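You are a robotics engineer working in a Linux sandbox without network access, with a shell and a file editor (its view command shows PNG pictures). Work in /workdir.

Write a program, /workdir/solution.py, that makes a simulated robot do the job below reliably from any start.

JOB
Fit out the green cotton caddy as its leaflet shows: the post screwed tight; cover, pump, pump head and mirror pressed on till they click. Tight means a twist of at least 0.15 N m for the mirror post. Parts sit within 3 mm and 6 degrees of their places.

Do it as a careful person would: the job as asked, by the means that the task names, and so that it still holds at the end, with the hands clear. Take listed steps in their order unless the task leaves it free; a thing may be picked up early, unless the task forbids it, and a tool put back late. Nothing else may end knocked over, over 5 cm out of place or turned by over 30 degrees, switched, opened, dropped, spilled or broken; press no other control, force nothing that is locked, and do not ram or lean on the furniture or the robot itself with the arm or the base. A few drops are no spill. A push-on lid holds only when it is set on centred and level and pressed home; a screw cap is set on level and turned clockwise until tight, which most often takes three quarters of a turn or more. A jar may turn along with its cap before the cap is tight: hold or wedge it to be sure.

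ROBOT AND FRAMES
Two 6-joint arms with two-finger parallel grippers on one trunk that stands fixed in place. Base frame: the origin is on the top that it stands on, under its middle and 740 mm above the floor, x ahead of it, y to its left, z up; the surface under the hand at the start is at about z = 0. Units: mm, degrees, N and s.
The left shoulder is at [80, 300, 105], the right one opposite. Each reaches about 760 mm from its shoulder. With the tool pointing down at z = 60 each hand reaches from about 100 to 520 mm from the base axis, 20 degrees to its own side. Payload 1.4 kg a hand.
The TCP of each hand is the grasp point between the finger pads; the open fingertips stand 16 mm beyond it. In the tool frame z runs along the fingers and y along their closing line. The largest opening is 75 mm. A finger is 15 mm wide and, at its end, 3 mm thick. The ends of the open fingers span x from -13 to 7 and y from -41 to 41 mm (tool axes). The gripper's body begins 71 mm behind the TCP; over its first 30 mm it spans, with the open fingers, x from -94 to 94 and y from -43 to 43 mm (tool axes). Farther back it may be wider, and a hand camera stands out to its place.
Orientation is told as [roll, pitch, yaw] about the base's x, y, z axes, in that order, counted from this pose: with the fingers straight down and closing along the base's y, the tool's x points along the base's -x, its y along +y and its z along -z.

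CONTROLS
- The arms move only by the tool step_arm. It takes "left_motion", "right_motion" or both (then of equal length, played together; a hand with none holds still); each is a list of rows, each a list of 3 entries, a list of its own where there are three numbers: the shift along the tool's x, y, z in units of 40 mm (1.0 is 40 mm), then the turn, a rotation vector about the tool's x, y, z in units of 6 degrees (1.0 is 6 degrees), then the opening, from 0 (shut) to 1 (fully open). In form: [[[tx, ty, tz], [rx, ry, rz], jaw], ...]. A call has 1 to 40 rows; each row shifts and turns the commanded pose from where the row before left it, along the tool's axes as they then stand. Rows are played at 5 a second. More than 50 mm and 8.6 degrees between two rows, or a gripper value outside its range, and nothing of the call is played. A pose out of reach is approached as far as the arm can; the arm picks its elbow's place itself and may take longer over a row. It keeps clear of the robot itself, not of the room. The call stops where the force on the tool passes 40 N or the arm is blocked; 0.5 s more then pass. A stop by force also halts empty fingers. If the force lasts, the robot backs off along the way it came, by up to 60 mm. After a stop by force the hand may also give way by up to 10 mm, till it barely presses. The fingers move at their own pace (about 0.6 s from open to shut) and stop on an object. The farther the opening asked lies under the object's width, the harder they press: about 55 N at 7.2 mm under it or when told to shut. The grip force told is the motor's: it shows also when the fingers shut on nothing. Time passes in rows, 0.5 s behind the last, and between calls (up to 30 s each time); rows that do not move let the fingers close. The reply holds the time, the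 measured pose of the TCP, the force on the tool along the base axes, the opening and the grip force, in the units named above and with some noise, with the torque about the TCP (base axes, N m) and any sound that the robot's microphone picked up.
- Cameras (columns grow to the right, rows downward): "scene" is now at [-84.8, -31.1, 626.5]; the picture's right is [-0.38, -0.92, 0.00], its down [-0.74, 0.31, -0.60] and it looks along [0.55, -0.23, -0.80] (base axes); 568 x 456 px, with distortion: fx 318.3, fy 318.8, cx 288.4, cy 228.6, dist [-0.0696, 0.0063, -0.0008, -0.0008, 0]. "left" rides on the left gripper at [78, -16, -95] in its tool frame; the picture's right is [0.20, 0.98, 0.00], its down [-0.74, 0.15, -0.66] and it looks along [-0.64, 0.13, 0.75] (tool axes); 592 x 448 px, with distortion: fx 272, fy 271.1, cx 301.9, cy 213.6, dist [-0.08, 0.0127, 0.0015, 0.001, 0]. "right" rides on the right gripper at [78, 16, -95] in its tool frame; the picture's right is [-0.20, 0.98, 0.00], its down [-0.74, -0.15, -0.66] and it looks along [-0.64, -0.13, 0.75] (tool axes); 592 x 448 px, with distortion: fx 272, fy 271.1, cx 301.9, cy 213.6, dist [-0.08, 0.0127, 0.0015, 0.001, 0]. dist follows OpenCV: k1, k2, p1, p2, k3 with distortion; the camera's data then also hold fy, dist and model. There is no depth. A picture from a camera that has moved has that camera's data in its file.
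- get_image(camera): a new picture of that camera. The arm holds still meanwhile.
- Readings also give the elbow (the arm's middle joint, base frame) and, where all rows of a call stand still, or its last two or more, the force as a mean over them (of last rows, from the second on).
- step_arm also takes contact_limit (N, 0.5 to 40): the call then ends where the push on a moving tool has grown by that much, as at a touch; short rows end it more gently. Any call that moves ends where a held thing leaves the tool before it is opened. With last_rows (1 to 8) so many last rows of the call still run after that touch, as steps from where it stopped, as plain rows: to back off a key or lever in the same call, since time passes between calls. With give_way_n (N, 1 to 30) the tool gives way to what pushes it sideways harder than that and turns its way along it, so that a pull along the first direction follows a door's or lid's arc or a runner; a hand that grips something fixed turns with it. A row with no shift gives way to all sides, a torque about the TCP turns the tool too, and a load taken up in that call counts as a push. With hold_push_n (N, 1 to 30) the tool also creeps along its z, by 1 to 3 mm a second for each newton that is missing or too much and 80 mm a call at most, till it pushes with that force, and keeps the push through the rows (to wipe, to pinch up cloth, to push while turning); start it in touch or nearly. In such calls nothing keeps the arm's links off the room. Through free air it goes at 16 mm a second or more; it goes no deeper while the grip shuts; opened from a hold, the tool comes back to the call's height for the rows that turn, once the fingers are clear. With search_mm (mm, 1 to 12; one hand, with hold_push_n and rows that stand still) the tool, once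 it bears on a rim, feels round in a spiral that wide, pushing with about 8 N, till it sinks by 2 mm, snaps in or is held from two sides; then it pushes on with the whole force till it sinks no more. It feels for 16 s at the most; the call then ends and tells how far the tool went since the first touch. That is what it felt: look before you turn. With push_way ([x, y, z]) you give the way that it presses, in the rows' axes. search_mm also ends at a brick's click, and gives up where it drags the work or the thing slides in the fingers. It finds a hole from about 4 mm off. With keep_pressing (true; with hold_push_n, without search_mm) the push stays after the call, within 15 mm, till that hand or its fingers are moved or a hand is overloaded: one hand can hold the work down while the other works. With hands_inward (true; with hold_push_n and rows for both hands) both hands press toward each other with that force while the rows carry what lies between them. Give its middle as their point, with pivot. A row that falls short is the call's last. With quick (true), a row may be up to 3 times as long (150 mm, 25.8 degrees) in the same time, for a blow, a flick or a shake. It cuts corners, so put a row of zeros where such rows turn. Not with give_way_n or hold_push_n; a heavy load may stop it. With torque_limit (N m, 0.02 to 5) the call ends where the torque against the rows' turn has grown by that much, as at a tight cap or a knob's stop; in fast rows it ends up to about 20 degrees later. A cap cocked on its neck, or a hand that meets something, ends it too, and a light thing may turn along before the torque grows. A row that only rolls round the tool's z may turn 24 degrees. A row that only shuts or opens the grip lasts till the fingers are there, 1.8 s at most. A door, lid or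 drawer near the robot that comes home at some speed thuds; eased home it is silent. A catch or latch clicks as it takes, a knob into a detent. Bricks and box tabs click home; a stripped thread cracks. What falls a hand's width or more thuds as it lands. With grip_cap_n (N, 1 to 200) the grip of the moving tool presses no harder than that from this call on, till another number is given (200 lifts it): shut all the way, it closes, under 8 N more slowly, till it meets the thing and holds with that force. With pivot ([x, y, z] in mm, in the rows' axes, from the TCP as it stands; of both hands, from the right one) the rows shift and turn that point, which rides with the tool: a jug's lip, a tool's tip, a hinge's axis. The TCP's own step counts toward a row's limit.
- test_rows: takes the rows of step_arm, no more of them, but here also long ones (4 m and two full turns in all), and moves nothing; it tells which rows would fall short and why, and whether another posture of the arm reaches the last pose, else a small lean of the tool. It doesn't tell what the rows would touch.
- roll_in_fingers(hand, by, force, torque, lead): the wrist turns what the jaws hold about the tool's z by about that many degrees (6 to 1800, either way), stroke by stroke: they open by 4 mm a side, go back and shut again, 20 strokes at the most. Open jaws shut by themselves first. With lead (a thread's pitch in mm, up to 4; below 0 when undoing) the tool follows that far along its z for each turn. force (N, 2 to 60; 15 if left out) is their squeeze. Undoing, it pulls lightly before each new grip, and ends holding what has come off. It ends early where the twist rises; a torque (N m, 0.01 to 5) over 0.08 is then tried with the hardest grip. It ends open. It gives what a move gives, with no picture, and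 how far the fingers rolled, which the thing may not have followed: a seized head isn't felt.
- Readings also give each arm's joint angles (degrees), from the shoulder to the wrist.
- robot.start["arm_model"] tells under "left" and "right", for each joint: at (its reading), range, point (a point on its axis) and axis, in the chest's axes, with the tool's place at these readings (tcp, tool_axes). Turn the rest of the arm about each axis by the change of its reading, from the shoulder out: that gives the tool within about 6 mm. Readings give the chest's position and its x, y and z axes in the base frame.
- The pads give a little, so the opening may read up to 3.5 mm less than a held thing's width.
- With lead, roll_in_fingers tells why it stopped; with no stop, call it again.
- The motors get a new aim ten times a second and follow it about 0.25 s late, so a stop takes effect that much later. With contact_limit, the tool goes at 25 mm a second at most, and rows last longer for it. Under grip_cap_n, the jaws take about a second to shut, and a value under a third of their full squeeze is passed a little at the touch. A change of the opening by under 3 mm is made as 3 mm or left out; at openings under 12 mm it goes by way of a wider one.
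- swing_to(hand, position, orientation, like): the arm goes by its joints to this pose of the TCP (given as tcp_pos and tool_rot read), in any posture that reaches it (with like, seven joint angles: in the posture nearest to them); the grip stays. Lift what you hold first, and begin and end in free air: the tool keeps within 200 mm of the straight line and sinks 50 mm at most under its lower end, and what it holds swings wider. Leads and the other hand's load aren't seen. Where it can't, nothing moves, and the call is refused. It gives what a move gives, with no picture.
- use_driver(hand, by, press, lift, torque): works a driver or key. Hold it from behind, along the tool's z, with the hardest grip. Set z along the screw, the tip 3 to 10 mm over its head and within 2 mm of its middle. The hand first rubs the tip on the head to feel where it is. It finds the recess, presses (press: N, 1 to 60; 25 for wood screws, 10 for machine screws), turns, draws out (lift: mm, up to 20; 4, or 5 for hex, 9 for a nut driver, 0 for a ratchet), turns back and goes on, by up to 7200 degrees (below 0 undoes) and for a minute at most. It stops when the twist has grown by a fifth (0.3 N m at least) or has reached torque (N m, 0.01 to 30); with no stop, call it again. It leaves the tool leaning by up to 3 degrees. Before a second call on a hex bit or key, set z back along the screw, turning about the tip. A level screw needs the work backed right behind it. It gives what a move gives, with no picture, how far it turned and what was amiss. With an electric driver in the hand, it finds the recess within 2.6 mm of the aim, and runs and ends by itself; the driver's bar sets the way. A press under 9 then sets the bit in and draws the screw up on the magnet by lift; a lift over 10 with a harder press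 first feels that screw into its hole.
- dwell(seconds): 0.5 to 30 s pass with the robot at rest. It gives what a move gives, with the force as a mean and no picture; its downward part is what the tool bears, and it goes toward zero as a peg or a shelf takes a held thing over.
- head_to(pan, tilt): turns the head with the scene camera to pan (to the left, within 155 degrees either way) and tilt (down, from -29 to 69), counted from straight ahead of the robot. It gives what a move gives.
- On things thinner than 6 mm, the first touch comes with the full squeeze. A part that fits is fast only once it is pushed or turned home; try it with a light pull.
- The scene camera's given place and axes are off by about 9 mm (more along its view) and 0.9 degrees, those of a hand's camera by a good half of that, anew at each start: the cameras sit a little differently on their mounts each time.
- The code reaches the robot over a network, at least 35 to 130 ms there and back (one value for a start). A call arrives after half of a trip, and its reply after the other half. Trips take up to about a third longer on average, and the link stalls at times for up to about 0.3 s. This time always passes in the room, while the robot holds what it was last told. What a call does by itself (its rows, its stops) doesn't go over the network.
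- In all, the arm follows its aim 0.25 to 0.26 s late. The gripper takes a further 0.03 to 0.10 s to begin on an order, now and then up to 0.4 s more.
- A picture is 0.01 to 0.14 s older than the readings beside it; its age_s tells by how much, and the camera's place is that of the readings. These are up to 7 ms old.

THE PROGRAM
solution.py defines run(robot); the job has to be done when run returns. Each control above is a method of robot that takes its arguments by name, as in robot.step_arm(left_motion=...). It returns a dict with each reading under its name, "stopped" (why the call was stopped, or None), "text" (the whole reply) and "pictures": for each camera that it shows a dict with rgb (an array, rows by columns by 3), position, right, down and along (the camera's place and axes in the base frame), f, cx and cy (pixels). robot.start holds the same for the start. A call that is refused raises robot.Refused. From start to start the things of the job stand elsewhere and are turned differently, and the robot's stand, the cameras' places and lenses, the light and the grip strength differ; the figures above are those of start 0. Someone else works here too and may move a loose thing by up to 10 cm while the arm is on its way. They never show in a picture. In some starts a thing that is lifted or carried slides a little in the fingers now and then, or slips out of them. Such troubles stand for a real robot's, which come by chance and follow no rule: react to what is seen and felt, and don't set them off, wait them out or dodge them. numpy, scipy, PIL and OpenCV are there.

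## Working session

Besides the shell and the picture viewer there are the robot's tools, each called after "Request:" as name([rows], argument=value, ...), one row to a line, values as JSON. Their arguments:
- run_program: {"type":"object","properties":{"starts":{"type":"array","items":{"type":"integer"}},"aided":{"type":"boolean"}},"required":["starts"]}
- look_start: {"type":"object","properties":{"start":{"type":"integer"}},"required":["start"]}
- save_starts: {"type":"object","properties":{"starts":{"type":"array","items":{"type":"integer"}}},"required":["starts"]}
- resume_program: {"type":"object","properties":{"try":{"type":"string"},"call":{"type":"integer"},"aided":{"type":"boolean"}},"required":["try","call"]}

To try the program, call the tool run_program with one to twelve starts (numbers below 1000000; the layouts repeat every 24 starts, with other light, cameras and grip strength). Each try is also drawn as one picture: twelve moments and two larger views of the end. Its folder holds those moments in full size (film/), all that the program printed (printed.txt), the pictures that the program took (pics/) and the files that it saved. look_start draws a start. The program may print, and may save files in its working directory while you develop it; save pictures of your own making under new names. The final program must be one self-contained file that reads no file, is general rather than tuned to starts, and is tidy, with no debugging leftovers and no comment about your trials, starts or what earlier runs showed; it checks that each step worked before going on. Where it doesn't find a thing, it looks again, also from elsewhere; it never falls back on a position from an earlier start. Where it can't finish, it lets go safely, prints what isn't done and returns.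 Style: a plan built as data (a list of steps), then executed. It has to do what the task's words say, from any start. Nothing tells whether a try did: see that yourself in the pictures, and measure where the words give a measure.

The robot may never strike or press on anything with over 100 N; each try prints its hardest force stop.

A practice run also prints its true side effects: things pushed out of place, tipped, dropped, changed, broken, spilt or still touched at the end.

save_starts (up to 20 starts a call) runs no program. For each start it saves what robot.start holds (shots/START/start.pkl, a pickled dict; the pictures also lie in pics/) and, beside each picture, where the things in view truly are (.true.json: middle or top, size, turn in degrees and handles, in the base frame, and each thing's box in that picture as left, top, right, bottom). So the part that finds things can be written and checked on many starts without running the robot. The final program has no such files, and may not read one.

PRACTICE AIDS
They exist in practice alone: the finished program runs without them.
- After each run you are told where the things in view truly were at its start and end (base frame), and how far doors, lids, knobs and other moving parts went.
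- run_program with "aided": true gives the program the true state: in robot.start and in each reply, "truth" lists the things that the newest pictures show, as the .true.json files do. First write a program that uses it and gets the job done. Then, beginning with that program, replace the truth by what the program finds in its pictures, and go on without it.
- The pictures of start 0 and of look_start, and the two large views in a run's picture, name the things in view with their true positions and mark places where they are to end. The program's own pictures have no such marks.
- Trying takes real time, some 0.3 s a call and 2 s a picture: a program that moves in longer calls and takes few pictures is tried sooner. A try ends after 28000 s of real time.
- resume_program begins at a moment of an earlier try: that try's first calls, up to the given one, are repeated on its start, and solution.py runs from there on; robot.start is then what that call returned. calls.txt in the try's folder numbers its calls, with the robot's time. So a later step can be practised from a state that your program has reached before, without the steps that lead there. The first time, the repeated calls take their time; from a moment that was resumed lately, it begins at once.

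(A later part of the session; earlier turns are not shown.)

View /workdir/v/a.png

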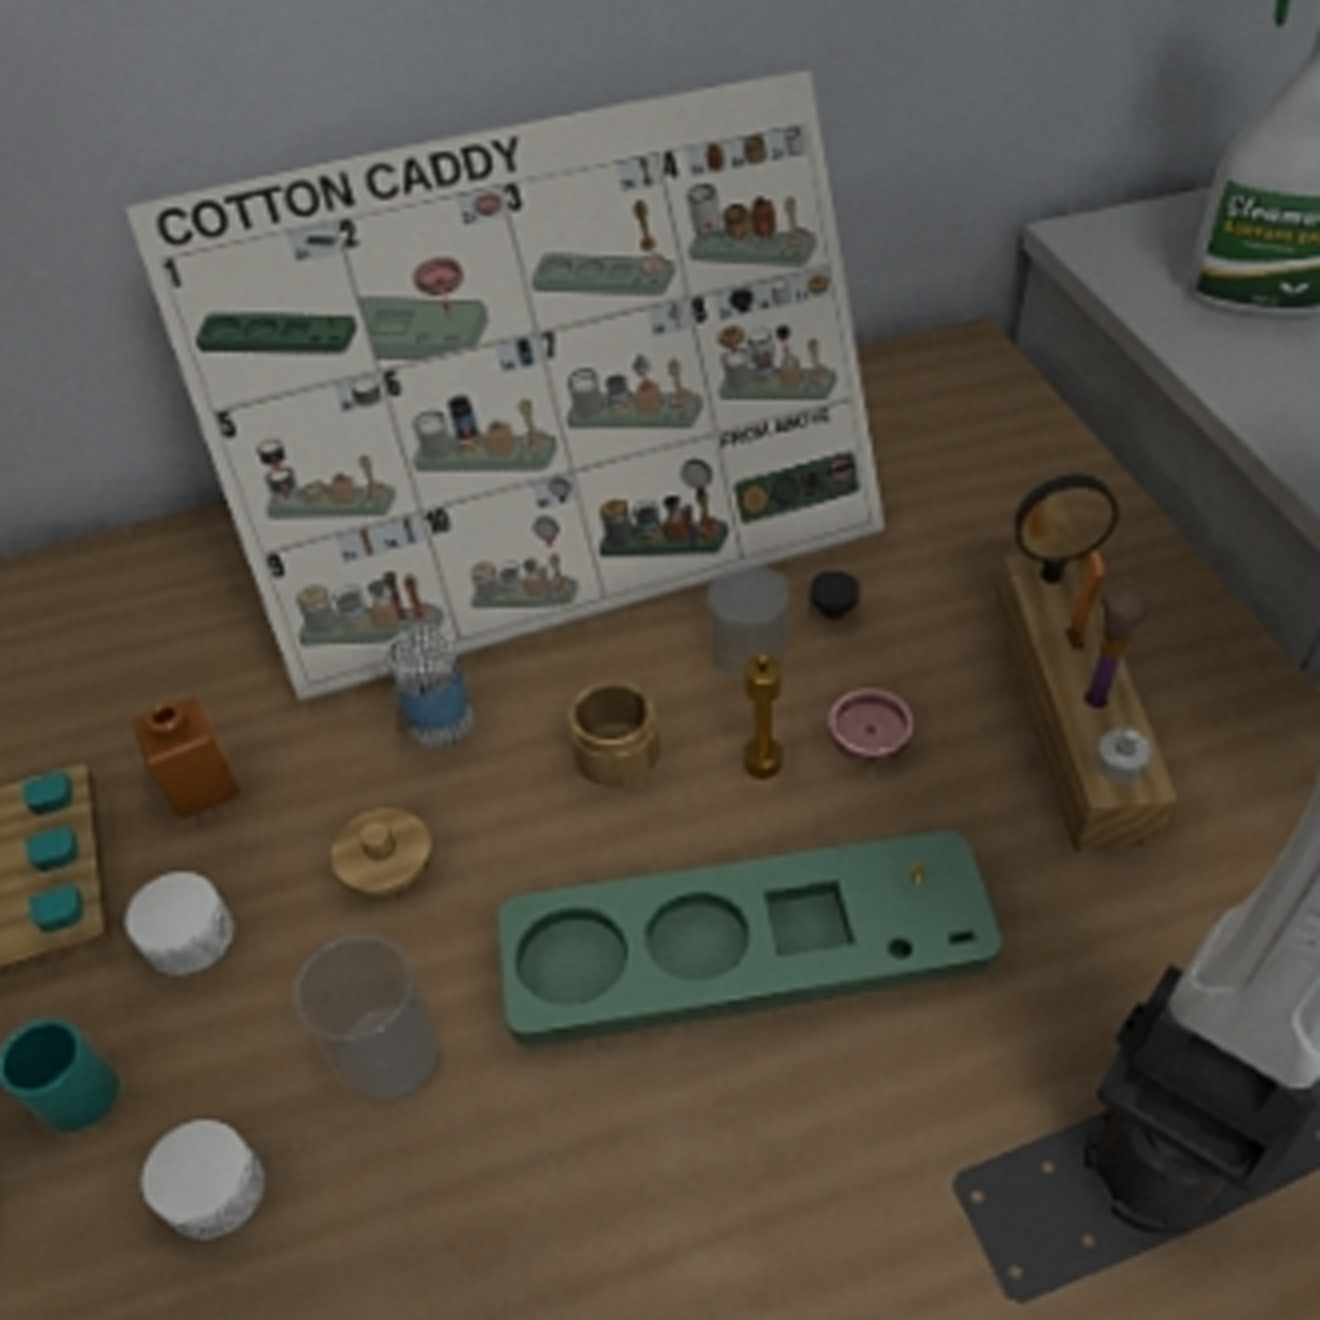

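View /workdir/v/b.png

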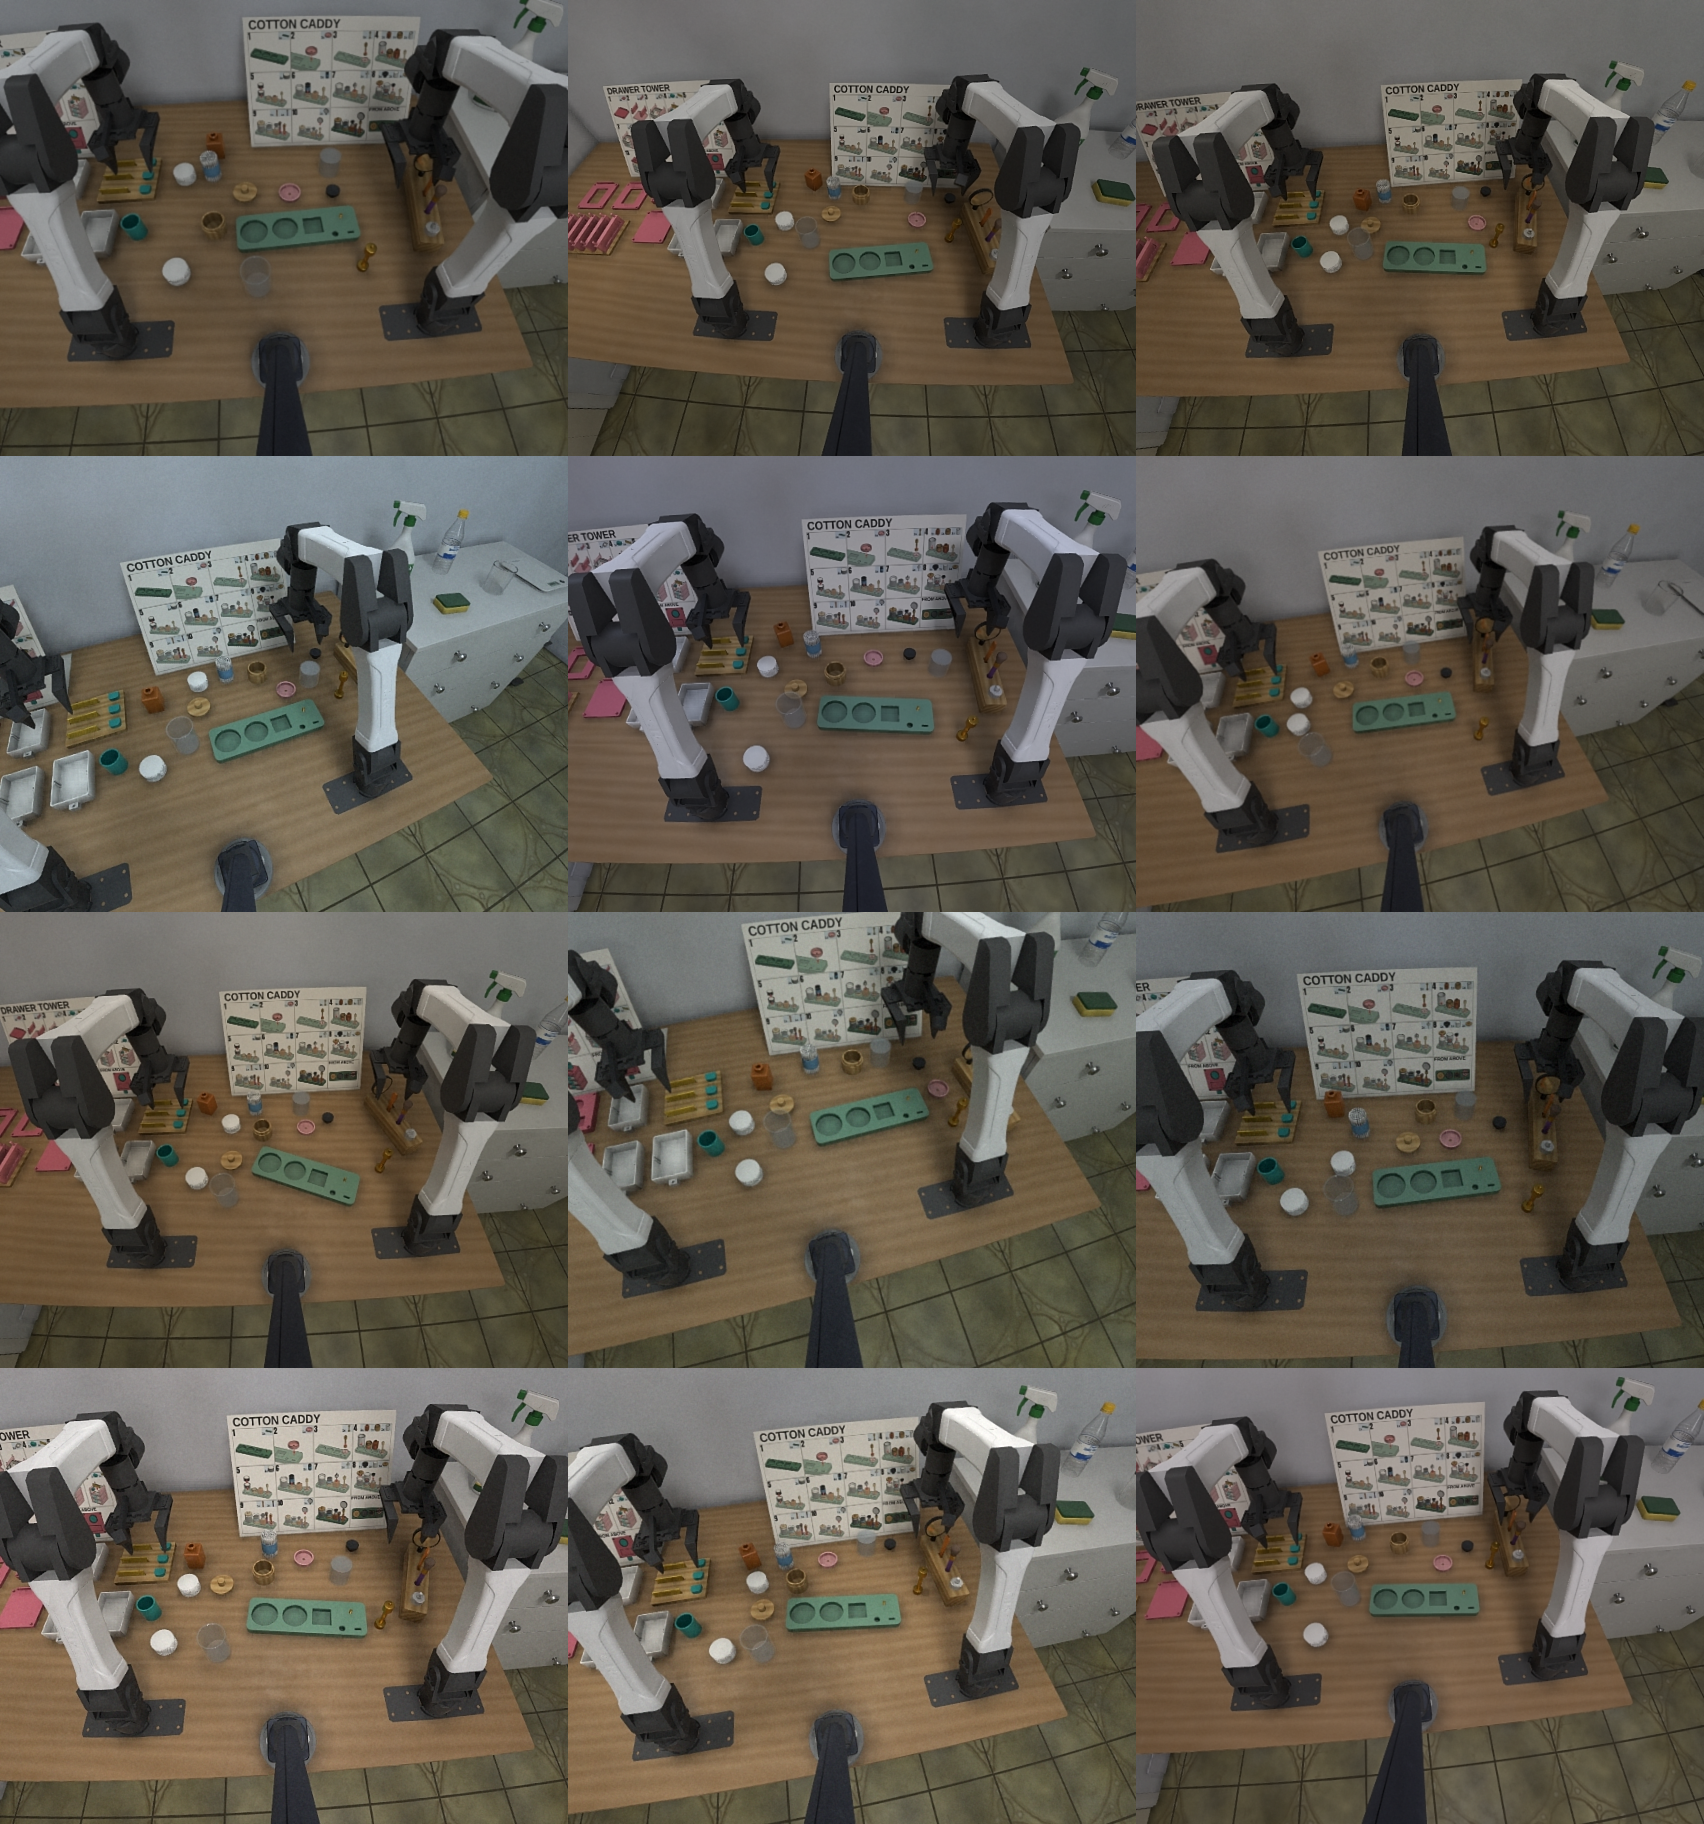

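```bash
mkdir -p /workdir/dev; cd /workdir; cat > dev/base.py <<'E'
import numpy as np, cv2, pickle, time
from scipy.spatial.transform import Rotation as Rot
R0=np.diag([-1.,1.,-1.])
def rpy2R(r): return Rot.from_euler('xyz',r,degrees=True).as_matrix()@R0
def R2rpy(R): return Rot.from_matrix(R@R0).as_euler('xyz',degrees=True)
def rv(v): return Rot.from_rotvec(v,degrees=True).as_matrix()
def lg(R): return Rot.from_matrix(R).as_rotvec(degrees=True)
def Rz(a): return rv([0,0,a])
def toolR(yaw,tilt=0): return Rz(yaw)@rv([0,-tilt,0])@R0
class Kin:
    def __init__(s,start,h):
        m=start['arm_model'][h]; k=[0,1,3,4,5,6]
        c=np.array(start['chest position'])
        s.at=np.array(m['at'])[k]; s.rng=np.array(m['range'])[k]
        s.pt=np.array(m['point'])[k]+c; s.ax=np.array(m['axis'])[k]; s.ax/=np.linalg.norm(s.ax,axis=1)[:,None]
        s.tcp=np.array(m['tcp'])+c; u,_,v=np.linalg.svd(np.array(m['tool_axes']).T); s.R=u@v
    def fk(s,q,jac=False):
        R=np.eye(3);t=np.zeros(3);A=[];P=[]
        for i in range(6):
            A.append(R@s.ax[i]);P.append(R@s.pt[i]+t)
            Ri=cv2.Rodrigues(s.ax[i]*np.radians(q[i]-s.at[i]))[0]
            t=t+R@(s.pt[i]-Ri@s.pt[i]);R=R@Ri
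        p=R@s.tcp+t
        if not jac: return p,R@s.R
        A=np.array(A);P=np.array(P)
        return p,R@s.R,np.vstack([np.cross(A,p-P).T*np.pi/180,A.T]),A,P
    def ik(s,p,R,q=None):
        if q is None:
            q=s.at.copy(); az=np.degrees(np.arctan2(p[1]-s.pt[0][1],p[0]-s.pt[0][0]))
            q=np.array([az*s.ax[0][2],25,80,70,90,0.])
        for _ in range(60):
            pp,RR,J,_,_=s.fk(q,True)
            e=np.r_[p-pp,lg(R@RR.T)]
            if abs(e).max()<.01:break
            d=np.linalg.solve(J.T@J+1e-3*np.eye(6),J.T@e)
            q=q+d*min(1,20/abs(d).max()); q[2]=max(q[2],1)
        m=np.minimum(q-s.rng[:,0],s.rng[:,1]-q)
        return q,(m.min() if abs(e).max()<.5 else -99)
def ray(pic,uv):
    K=np.array([[pic['f'],0,pic['cx']],[0,pic.get('fy',pic['f']),pic['cy']],[0,0,1]])
    x=cv2.undistortPoints(np.array(uv,float).reshape(-1,1,2),K,np.array(pic['dist'],float)).reshape(-1,2)
    return np.c_[x,np.ones(len(x))]@np.array([pic['right'],pic['down'],pic['along']])
def onplane(pic,uv,z=0):
    d=ray(pic,uv);p=np.array(pic['position']);return p+d*((z-p[2])/d[:,2])[:,None]
E
python3 - <<'E'
import sys; sys.path.insert(0,'/workdir/dev')
from base import *
d=pickle.load(open('/workdir/shots/0/start.pkl','rb'))
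s=d['pictures']['scene']
print(onplane(s,[(175,205),(321,162)]))
for z in [200,230,260]: print(z,onplane(s,[(132,82),(302,48)],z))
k=Kin(d,'right')
for tilt in [0,5,10,15,20,25,30,40]:
    row=[]
    for r in range(150,620,40):
        zs=[z for z in range(0,400,10) if k.ik(np.array([60+r,-300,z]),toolR(0,tilt))[1]>2]
        row.append(f'{r}:{max(zs) if zs else -1}')
    print(tilt,' '.join(row))
for i in range(20):
    d=pickle.load(open(f'/workdir/shots/{i}/start.pkl','rb'))
    print(i,d['right_tcp_pos'],d['left_tcp_pos'],d['pictures']['scene']['position'],d['pictures']['scene']['f'],d['pictures']['right']['f'],d['pictures']['right']['rgb'].shape,d['pictures']['scene']['rgb'].shape,d['head pan, tilt'])
E
```

```text
[[ 530.99803443   35.1980055     0.        ]
 [ 533.21036793 -390.44558828    0.        ]]
200 [[ 816.5876553    45.68542735  200.        ]
 [ 816.18179887 -449.20934649  200.        ]]
230 [[ 753.18406876   40.28434219  230.        ]
 [ 752.80676026 -419.79954486  230.        ]]
260 [[ 689.78048222   34.88325703  260.        ]
 [ 689.43172165 -390.38974323  260.        ]]
0 150:160 190:160 230:170 270:160 310:150 350:130 390:110 430:70 470:0 510:-1 550:-1 590:-1
5 150:170 190:180 230:180 270:180 310:180 350:160 390:140 430:110 470:50 510:-1 550:-1 590:-1
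10 150:180 190:200 230:200 270:200 310:200 350:190 390:170 430:140 470:100 510:20 550:-1 590:-1
15 150:200 190:210 230:220 270:230 310:220 350:210 390:200 430:170 470:130 510:70 550:-1 590:-1
20 150:210 190:230 230:240 270:250 310:250 350:240 390:220 430:200 470:170 510:120 550:30 590:-1
25 150:230 190:250 230:260 270:270 310:270 350:260 390:250 430:230 470:200 510:150 550:90 590:-1
30 150:250 190:270 230:290 270:290 310:290 350:290 390:280 430:260 470:230 510:190 550:130 590:40
40 150:290 190:320 230:330 270:340 310:340 350:340 390:330 430:310 470:290 510:250 550:210 590:150
0 [162.1, -540.5, 123.6] [396.9, 295.8, 125.0] [-84.8 -31.1 626.5] 318.3 272.0 (448, 592, 3) (456, 568, 3) [-22.5, 53.3]
1 [397.0, -295.8, 124.4] [396.9, 295.4, 121.1] [-85.4 -37.  628.8] 255.1 272.0 (448, 592, 3) (456, 568, 3) [-26.4, 51.8]
2 [305.0, -296.0, 128.6] [398.3, 295.4, 110.1] [-86.   -5.6 618.7] 318.8 272.0 (448, 592, 3) (456, 568, 3) [-4.3, 59.1]
3 [388.9, -220.0, 124.3] [397.7, 295.1, 111.7] [-82.5   3.2 622.1] 262.0 272.0 (448, 592, 3) (456, 568, 3) [2.3, 56.5]
4 [392.2, -295.7, 127.2] [396.4, 296.0, 123.5] [-80.6  -6.2 624.4] 261.6 272.0 (448, 592, 3) (456, 568, 3) [-4.4, 54.8]
5 [396.8, -295.7, 124.0] [396.3, 295.8, 120.4] [-82.  -31.7 629.9] 289.2 272.0 (448, 592, 3) (456, 568, 3) [-22.1, 51.0]
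6 [396.8, -295.9, 124.7] [397.1, 295.6, 121.5] [-81.7  -3.  622.9] 289.5 272.0 (448, 592, 3) (456, 568, 3) [-2.2, 55.9]
7 [397.5, -295.4, 124.1] [396.7, 295.4, 121.0] [-80.  -15.6 626.6] 264.1 272.0 (448, 592, 3) (456, 568, 3) [-11.0, 53.3]
8 [396.7, -295.9, 126.8] [395.6, 295.2, 123.4] [-80.1  -3.3 624.6] 264.4 272.0 (448, 592, 3) (456, 568, 3) [-2.4, 54.6]
9 [396.6, -296.0, 124.1] [395.9, 295.7, 120.9] [-91.6 -18.5 615.4] 311.6 272.0 (448, 592, 3) (456, 568, 3) [-15.2, 61.7]
10 [396.4, -295.5, 126.1] [395.4, 295.1, 122.6] [-80.6  -5.7 624.4] 321.1 272.0 (448, 592, 3) (456, 568, 3) [-4.1, 54.9]
11 [392.5, -295.7, 126.0] [398.1, 294.8, 122.3] [-82.6  -5.6 622.2] 306.3 272.0 (448, 592, 3) (456, 568, 3) [-4.2, 56.4]
12 [396.2, -296.5, 128.1] [396.9, 295.7, 128.1] [-83.2 -14.3 622.7] 300.9 272.0 (448, 592, 3) (456, 568, 3) [-10.5, 56.0]
13 [397.4, -295.5, 124.2] [397.3, 296.2, 112.1] [-86.6  -7.9 618.3] 283.5 272.0 (448, 592, 3) (456, 568, 3) [-6.1, 59.4]
14 [398.5, -295.3, 126.6] [398.0, 295.6, 105.6] [-77.3  -7.9 628.5] 319.3 272.0 (448, 592, 3) (456, 568, 3) [-5.5, 51.9]
15 [398.0, -295.0, 125.8] [395.7, 295.5, 114.4] [-86.8 -26.  622.3] 324.6 272.0 (448, 592, 3) (456, 568, 3) [-19.5, 56.4]
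16 [383.8, -222.1, 126.1] [396.2, 294.9, 122.1] [-83.5  -7.6 621.4] 315.3 272.0 (448, 592, 3) (456, 568, 3) [-5.7, 57.0]
17 [397.7, -295.2, 126.8] [396.4, 295.1, 127.5] [-85.5  -8.5 619.3] 286.1 272.0 (448, 592, 3) (456, 568, 3) [-6.6, 58.6]
18 [395.9, -295.4, 124.3] [396.7, 296.0, 120.6] [-74.4   5.5 632.1] 263.9 272.0 (448, 592, 3) (456, 568, 3) [3.7, 49.4]
19 [396.5, -295.4, 126.5] [398.4, 295.6, 119.1] [-83.6 -12.  621.8] 313.9 272.0 (448, 592, 3) (456, 568, 3) [-8.9, 56.7]
```

```bash
cd /workdir; cat > dev/explore_head.py <<'E'
LOG=[]
class Arm:
    def __init__(s,robot,h):
        s.r=robot;s.h=h;s.k=Kin(robot.start,h);s.rd=robot.start;s.jaw=1.
        s.cp,s.cR=s.pose()
    def pose(s): return np.array(s.rd[s.h+'_tcp_pos']),rpy2R(s.rd[s.h+'_tool_rot'])
    def rows(s,p,R,jaw=None,mm=30,deg=7,rest=0):
        if jaw is not None:s.jaw=jaw
        p=np.array(p,float)
        w=lg(s.cR.T@R);n=int(max(1,np.ceil(np.linalg.norm(p-s.cp)/mm),np.ceil(np.linalg.norm(w)/deg)))
        out=[];Rr=s.cR
        for i in range(n):
            out.append([list(Rr.T@(p-s.cp)/n/40),list(w/n/6),s.jaw]);Rr=Rr@rv(w/n)
        s.cp,s.cR=p,R
        return out+[[[0,0,0],[0,0,0],s.jaw]]*rest
    def play(s,rows,**k):
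        s.rd=s.r.step_arm(**{s.h+'_motion':rows},**k)
        p,R=s.pose()
        print(s.h,'t',s.rd['t'],'cmd',s.cp.round(1),'err',(p-s.cp).round(1),lg(R@s.cR.T).round(1),'F',s.rd[s.h+'_ft_force'],'w',s.rd[s.h+'_width'],s.rd['stopped'],list(s.rd['pictures']))
        return s.rd
    def go(s,p,R,jaw=None,mm=30,deg=7,rest=0,**k):
        q,m=s.k.ik(np.array(p,float),R)
        if m<0: print('UNREACH',p,q.round(),m)
        return s.play(s.rows(p,R,jaw,mm,deg,rest),**k)
    def snap(s,tag='',cam=None):
        rd=s.r.get_image(camera=cam or s.h);rd['tag']=tag;rd['cmd']=(s.cp,s.cR);LOG.append(rd);return rd
E
cat > dev/e1.py <<'E'
def run(robot):
    print(robot.start.get('truth'))
    R=Arm(robot,'right');L=Arm(robot,'left')
    R.go([200,-520,220],toolR(0,25),0)
    print(R.rd['text']); print(R.rd.keys())
    R.go([400,-330,260],toolR(0,35),0)
    for y in [-330,-230,-130,-40]:
        for x,z,t in [(540,170,33),(570,235,48)]:
            R.go([x if y<-100 else x-35,y,z],toolR(0 if y<-200 else 15,t),0,rest=2)
            rd=R.snap('leaf')
    print(rd['text']); print(rd.keys()); print(rd.get('truth'))
    R.go([400,-330,260],toolR(0,35),0)
    pickle.dump(LOG,open('log.pkl','wb'))
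E
cat dev/base.py dev/explore_head.py dev/e1.py > solution.py
```

```text
(no output)
```

Request:
run_program(starts=[0], aided=true)

```text
start 0: the program ran to its end; ended at 22 s after 19 calls; force stops 0; side effects: none; picture: runs/003_start0/film.png
truly, at the start (base frame, mm): caddy base middle [257.0, -157.0, 16.0], turned -101.0 degrees; ring dish middle [370.0, -285.0, 7.0], turned -92.0 degrees; pad tube middle [263.0, 45.0, 39.0], turned -94.0 degrees; bud pot middle [414.0, -132.0, 20.0], turned -55.0 degrees; toner bottle middle [484.0, 115.0, 35.0], turned -83.0 degrees; cotton pad stack middle [222.0, 144.0, 15.0], turned -63.0 degrees; cotton pad stack middle [377.0, 137.0, 15.0], turned -98.0 degrees; cotton bud bundle middle [477.0, -35.0, 36.0], turned -128.0 degrees; tube lid middle [388.0, 21.0, 14.0], turned -83.0 degrees; face brush middle [313.0, -406.0, 78.0], turned -105.0 degrees; cream spatula middle [361.0, -419.0, 68.0], turned -15.0 degrees; mirror post middle [373.0, -213.0, 49.0], turned -81.0 degrees; toner pump middle [264.0, -392.0, 39.0], turned -105.0 degrees; bud cover middle [465.0, -240.0, 27.0], turned -98.0 degrees; pump head middle [479.0, -308.0, 11.0], turned -89.0 degrees; swivel mirror middle [416.0, -434.0, 84.0], turned -105.0 degrees
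truly, at the end (base frame, mm): caddy base middle [257.0, -157.0, 16.0], turned -101.0 degrees; ring dish middle [370.0, -285.0, 7.0], turned -92.0 degrees; pad tube middle [263.0, 45.0, 39.0], turned -94.0 degrees; bud pot middle [414.0, -132.0, 20.0], turned -55.0 degrees; toner bottle middle [484.0, 115.0, 35.0], turned -83.0 degrees; cotton pad stack middle [222.0, 144.0, 15.0], turned -63.0 degrees; cotton pad stack middle [377.0, 137.0, 15.0], turned -98.0 degrees; cotton bud bundle middle [477.0, -35.0, 36.0], turned -128.0 degrees; tube lid middle [388.0, 21.0, 14.0], turned -83.0 degrees; face brush middle [313.0, -406.0, 78.0], turned -105.0 degrees; cream spatula middle [361.0, -419.0, 68.0], turned -15.0 degrees; mirror post middle [373.0, -213.0, 49.0], turned -81.0 degrees; toner pump middle [264.0, -392.0, 39.0], turned -105.0 degrees; bud cover middle [465.0, -240.0, 27.0], turned -98.0 degrees; pump head middle [479.0, -308.0, 11.0], turned -89.0 degrees; swivel mirror middle [416.0, -434.0, 84.0], turned -105.0 degrees
ht t 19.0 cmd [535. -40. 235.] err [-0.8  2.3 -6.9] [-0.1  1.   0.2] F [5.0, 3.1, 3.6] w 0.0 None []
taken
dict_keys(['stopped', 'text', 'taken', 'truth', 'pictures', 'tag', 'cmd'])
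[{'name': 'caddy base', 'centre': [257.0, -157.0, 16.0], 'size': [270.0, 86.0, 32.0], 'yaw': -101.0, 'tilt': 0, 'foot_top_z': [0.0, 32.0]}, {'name': 'ring dish', 'centre': [370.0, -285.0, 7.0], 'size': [52.0, 52.0, 13.0], 'yaw': -92.0, 'tilt': 0, 'foot_top_z': [0.0, 13.0]}, {'name': 'pad tube', 'centre': [263.0, 45.0, 39.0], 'size': [58.0, 58.0, 78.0], 'yaw': -94.0, 'tilt': 0, 'foot_top_z': [0.0, 78.0]}, {'name': 'bud pot', 'centre': [414.0, -132.0, 20.0], 'size': [54.0, 54.0, 40.0], 'yaw': -55.0, 'tilt': 0, 'foot_top_z': [0.0, 40.0]}, {'name': 'toner bottle', 'centre': [484.0, 115.0, 35.0], 'size': [40.0, 40.0, 69.0], 'yaw': -83.0, 'tilt': 0, 'foot_top_z': [0.0, 69.0]}, {'name': 'cotton pad stack', 'centre': [222.0, 144.0, 15.0], 'size': [50.0, 50.0, 30.0], 'yaw': -63.0, 'tilt': 0, 'foot_top_z': [0.0, 30.0]}, {'name': 'cotton pad stack', 'centre': [377.0, 137.0, 15.0], 'size': [50.0, 50.0, 30.0], 'yaw': -98.0, 'tilt': 0, 'foot_top_z': [0.0, 30.0]}, {'name': 'cotton bud bundle', 'centre': [477.0, -35.0, 36.0], 'size': [41.0, 41.0, 72.0], 'yaw': -128.0, 'tilt': 0, 'foot_top_z': [0.0, 72.0]}, {'name': 'tube lid', 'centre': [388.0, 21.0, 14.0], 'size': [58.0, 58.0, 28.0], 'yaw': -83.0, 'tilt': 0, 'foot_top_z': [0.0, 28.0]}, {'name': 'face brush', 'centre': [313.0, -406.0, 78.0], 'size': [23.0, 23.0, 107.0], 'yaw': -105.0, 'tilt': 0, 'foot_top_z': [24.0, 131.0]}, {'name': 'cream spatula', 'centre': [361.0, -419.0, 68.0], 'size': [18.0, 4.0, 88.0], 'yaw': -15.0, 'tilt': 0, 'foot_top_z': [24.0, 112.0]}, {'name': 'mirror post', 'centre': [373.0, -213.0, 49.0], 'size': [24.0, 24.0, 97.0], 'yaw': -81.0, 'tilt': 0, 'foot_top_z': [0.0, 97.0]}, {'name': 'toner pump', 'centre': [264.0, -392.0, 39.0], 'size': [29.0, 29.0, 69.0], 'yaw': -105.0, 'tilt': 0, 'foot_top_z': [4.0, 73.0]}, {'name':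 'bud cover', 'centre': [465.0, -240.0, 27.0], 'size': [54.0, 54.0, 54.0], 'yaw': -98.0, 'tilt': 0, 'foot_top_z': [0.0, 54.0]}, {'name': 'pump head', 'centre': [479.0, -308.0, 11.0], 'size': [34.0, 34.0, 21.0], 'yaw': -89.0, 'tilt': 0, 'foot_top_z': [0.0, 21.0]}, {'name': 'swivel mirror', 'centre': [416.0, -434.0, 84.0], 'size': [64.0, 14.0, 80.0], 'yaw': -105.0, 'tilt': 0, 'foot_top_z': [44.0, 124.0]}]
right t 21.8 cmd [ 400. -330.  260.] err [3.6 1.6 0.3] [-0.  -0.4 -0.2] F [4.6, 0.7, 4.0] w 0.0 None []
```

```bash
cd /workdir; ls -R runs/003_start0; cut -c1-250 runs/003_start0/printed.txt; cat runs/003_start0/calls.txt | cut -c1-200
```

```text
runs/003_start0:
calls.txt
film
film.png
log.pkl
pics
printed.txt
solution.py

runs/003_start0/film:
00_0s.png
01_0s.png
02_6s.png
03_6s.png
04_6s.png
05_12s.png
06_12s.png
07_17s.png
08_17s.png
09_17s.png
10_22s.png
11_22s.png

runs/003_start0/pics:
000_left.json
000_left.png
000_right.json
000_right.png
000_scene.json
000_scene.png
005_right.json
005_right.png
007_right.json
007_right.png
009_right.json
009_right.png
012_right.json
012_right.png
014_right.json
014_right.png
016_right.json
016_right.png
019_right.json
019_right.png
021_right.json
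021_right.png
[{'name': 'caddy base', 'centre': [257.0, -157.0, 16.0], 'size': [270.0, 86.0, 32.0], 'yaw': -101.0, 'tilt': 0, 'foot_top_z': [0.0, 32.0]}, {'name': 'ring dish', 'centre': [370.0, -285.0, 7.0], 'size': [52.0, 52.0, 13.0], 'yaw': -92.0, 'tilt': 0, 'fo
right t 1.4 cmd [ 200. -520.  220.] err [ 0.3 -0.5 -5.3] [ 0.7  0.8 -0.2] F [0.1, 3.9, -4.4] w 0.0 None []
t: 1.4
left_tcp_pos: [396.9, 295.5, 125.0]
left_tool_rot: [-0.3, 0.4, 0.1]
left_ft_force: [-1.1, -0.6, -0.9]
left_ft_torque: [-0.03, -0.01, -0.01]
left_width: 74.9
left_grip_force: 0.1
left_joint angles: [0.5, 24.9, 0.0, 74.2, 81.3, 89.7, 0.6]
left_elbow: [191.0, 299.0, 344.0]
right_tcp_pos: [200.3, -520.5, 214.7]
right_tool_rot: [0.8, -24.2, -0.5]
right_ft_force: [0.1, 3.9, -4.4]
right_ft_torque: [-0.1, 0.05, -0.01]
right_width: 0.0
right_grip_force: 42.3
right_joint angles: [-63.2, -4.5, 0.0, 87.7, 85.9, 68.2, -60.8]
right_elbow: [59.8, -299.1, 368.2]
right joints allow a turn about the tool's z of: [190.0, -50.0]
chest position: [0.1, -0.0, 104.9]
chest axes: [[1.0, 0.0, 0.0], [0.0, 1.0, 0.0], [0.0, 0.0, 1.0]]
head pan, tilt: [-22.5, 53.3]
dict_keys(['stopped', 'text', 't', 'left_tcp_pos', 'left_tool_rot', 'left_ft_force', 'left_ft_torque', 'left_width', 'left_grip_force', 'left_joint angles', 'left_elbow', 'right_tcp_pos', 'right_tool_rot', 'right_ft_force', 'right_ft_torque', 'right_
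right t 4.0 cmd [ 400. -330.  260.] err [-4.9 -0.3 -2.4] [0.2 0.8 0.3] F [-4.2, -1.0, -4.9] w 0.0 None []
right t 6.2 cmd [ 540. -330.  170.] err [-5.6 -0.5  0.8] [-0.   0.1  0.4] F [-6.4, -0.9, -2.8] w 0.0 None []
right t 7.8 cmd [ 570. -330.  235.] err [ -2.7  -1.3 -12.4] [-0.2  2.1  0.1] F [-0.3, 0.0, -1.6] w 0.0 None []
right t 9.9 cmd [ 540. -230.  170.] err [ 0.1 -0.4  3.4] [ 0.2 -0.9  0.1] F [-5.2, -1.0, -2.2] w 0.0 None []
right t 11.5 cmd [ 570. -230.  235.] err [ -1.4  -0.8 -11.2] [ 0.2  2.1 -0.3] F [1.2, -0.2, -1.0] w 0.0 None []
right t 13.6 cmd [ 540. -130.  170.] err [ 0.6 -1.9  3.5] [ 0.  -1.  -0.7] F [-3.7, -2.3, -3.0] w 0.0 None []
right t 15.3 cmd [ 570. -130.  235.] err [-1.1  1.8 -8.2] [-0.3  1.3  0. ] F [1.1, 1.5, 0.4] w 0.0 None []
right t 17.3 cmd [505. -40. 170.] err [-0.5 -0.6  3.2] [ 0.4 -0.5  0.5] F [-8.6, -6.2, -5.7] w 0.0 None []
right t 19.0 cmd [535. -40. 235.] err [-0.8  2.3 -6.9] [-0.1  1.   0.2] F [5.0, 3.1, 3.6] w 0.0 None []
taken
dict_keys(['stopped', 'text', 'taken', 'truth', 'pictures', 'tag', 'cmd'])
[{'name': 'caddy base', 'centre': [257.0, -157.0, 16.0], 'size': [270.0, 86.0, 32.0], 'yaw': -101.0, 'tilt': 0, 'foot_top_z': [0.0, 32.0]}, {'name': 'ring dish', 'centre': [370.0, -285.0, 7.0], 'size': [52.0, 52.0, 13.0], 'yaw': -92.0, 'tilt': 0, 'fo
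right t 21.8 cmd [ 400. -330.  260.] err [3.6 1.6 0.3] [-0.  -0.4 -0.2] F [4.6, 0.7, 4.0] w 0.0 None []
1 1.4 s step_arm
2 4.0 s step_arm
3 6.2 s step_arm
4 6.2 s get_image
5 7.8 s step_arm
6 7.9 s get_image
7 9.9 s step_arm
8 9.9 s get_image
9 11.5 s step_arm
10 11.6 s get_image
11 13.6 s step_arm
12 13.7 s get_image
13 15.3 s step_arm
14 15.3 s get_image
15 17.3 s step_arm
16 17.4 s get_image
17 19.0 s step_arm
18 19.1 s get_image
19 21.8 s step_arm
```

View /workdir/runs/003_start0/film.png

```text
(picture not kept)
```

```bash
cd /workdir; python3 - <<'E'
import pickle,cv2,numpy as np
L=pickle.load(open('runs/003_start0/log.pkl','rb'))
print(L[0]['taken'])
ims=[cv2.resize(l['pictures']['right']['rgb'][::-1,::-1,::-1][120:],None,fx=3,fy=3,interpolation=cv2.INTER_CUBIC) for l in L]
ims=[np.clip(i*1.4,0,255).astype(np.uint8) for i in ims]
cv2.imwrite('v/a.png',np.vstack([ims[1],ims[0]]))
cv2.imwrite('v/b.png',np.vstack([ims[5],ims[4]]))
E
```

```text
(no output)
```

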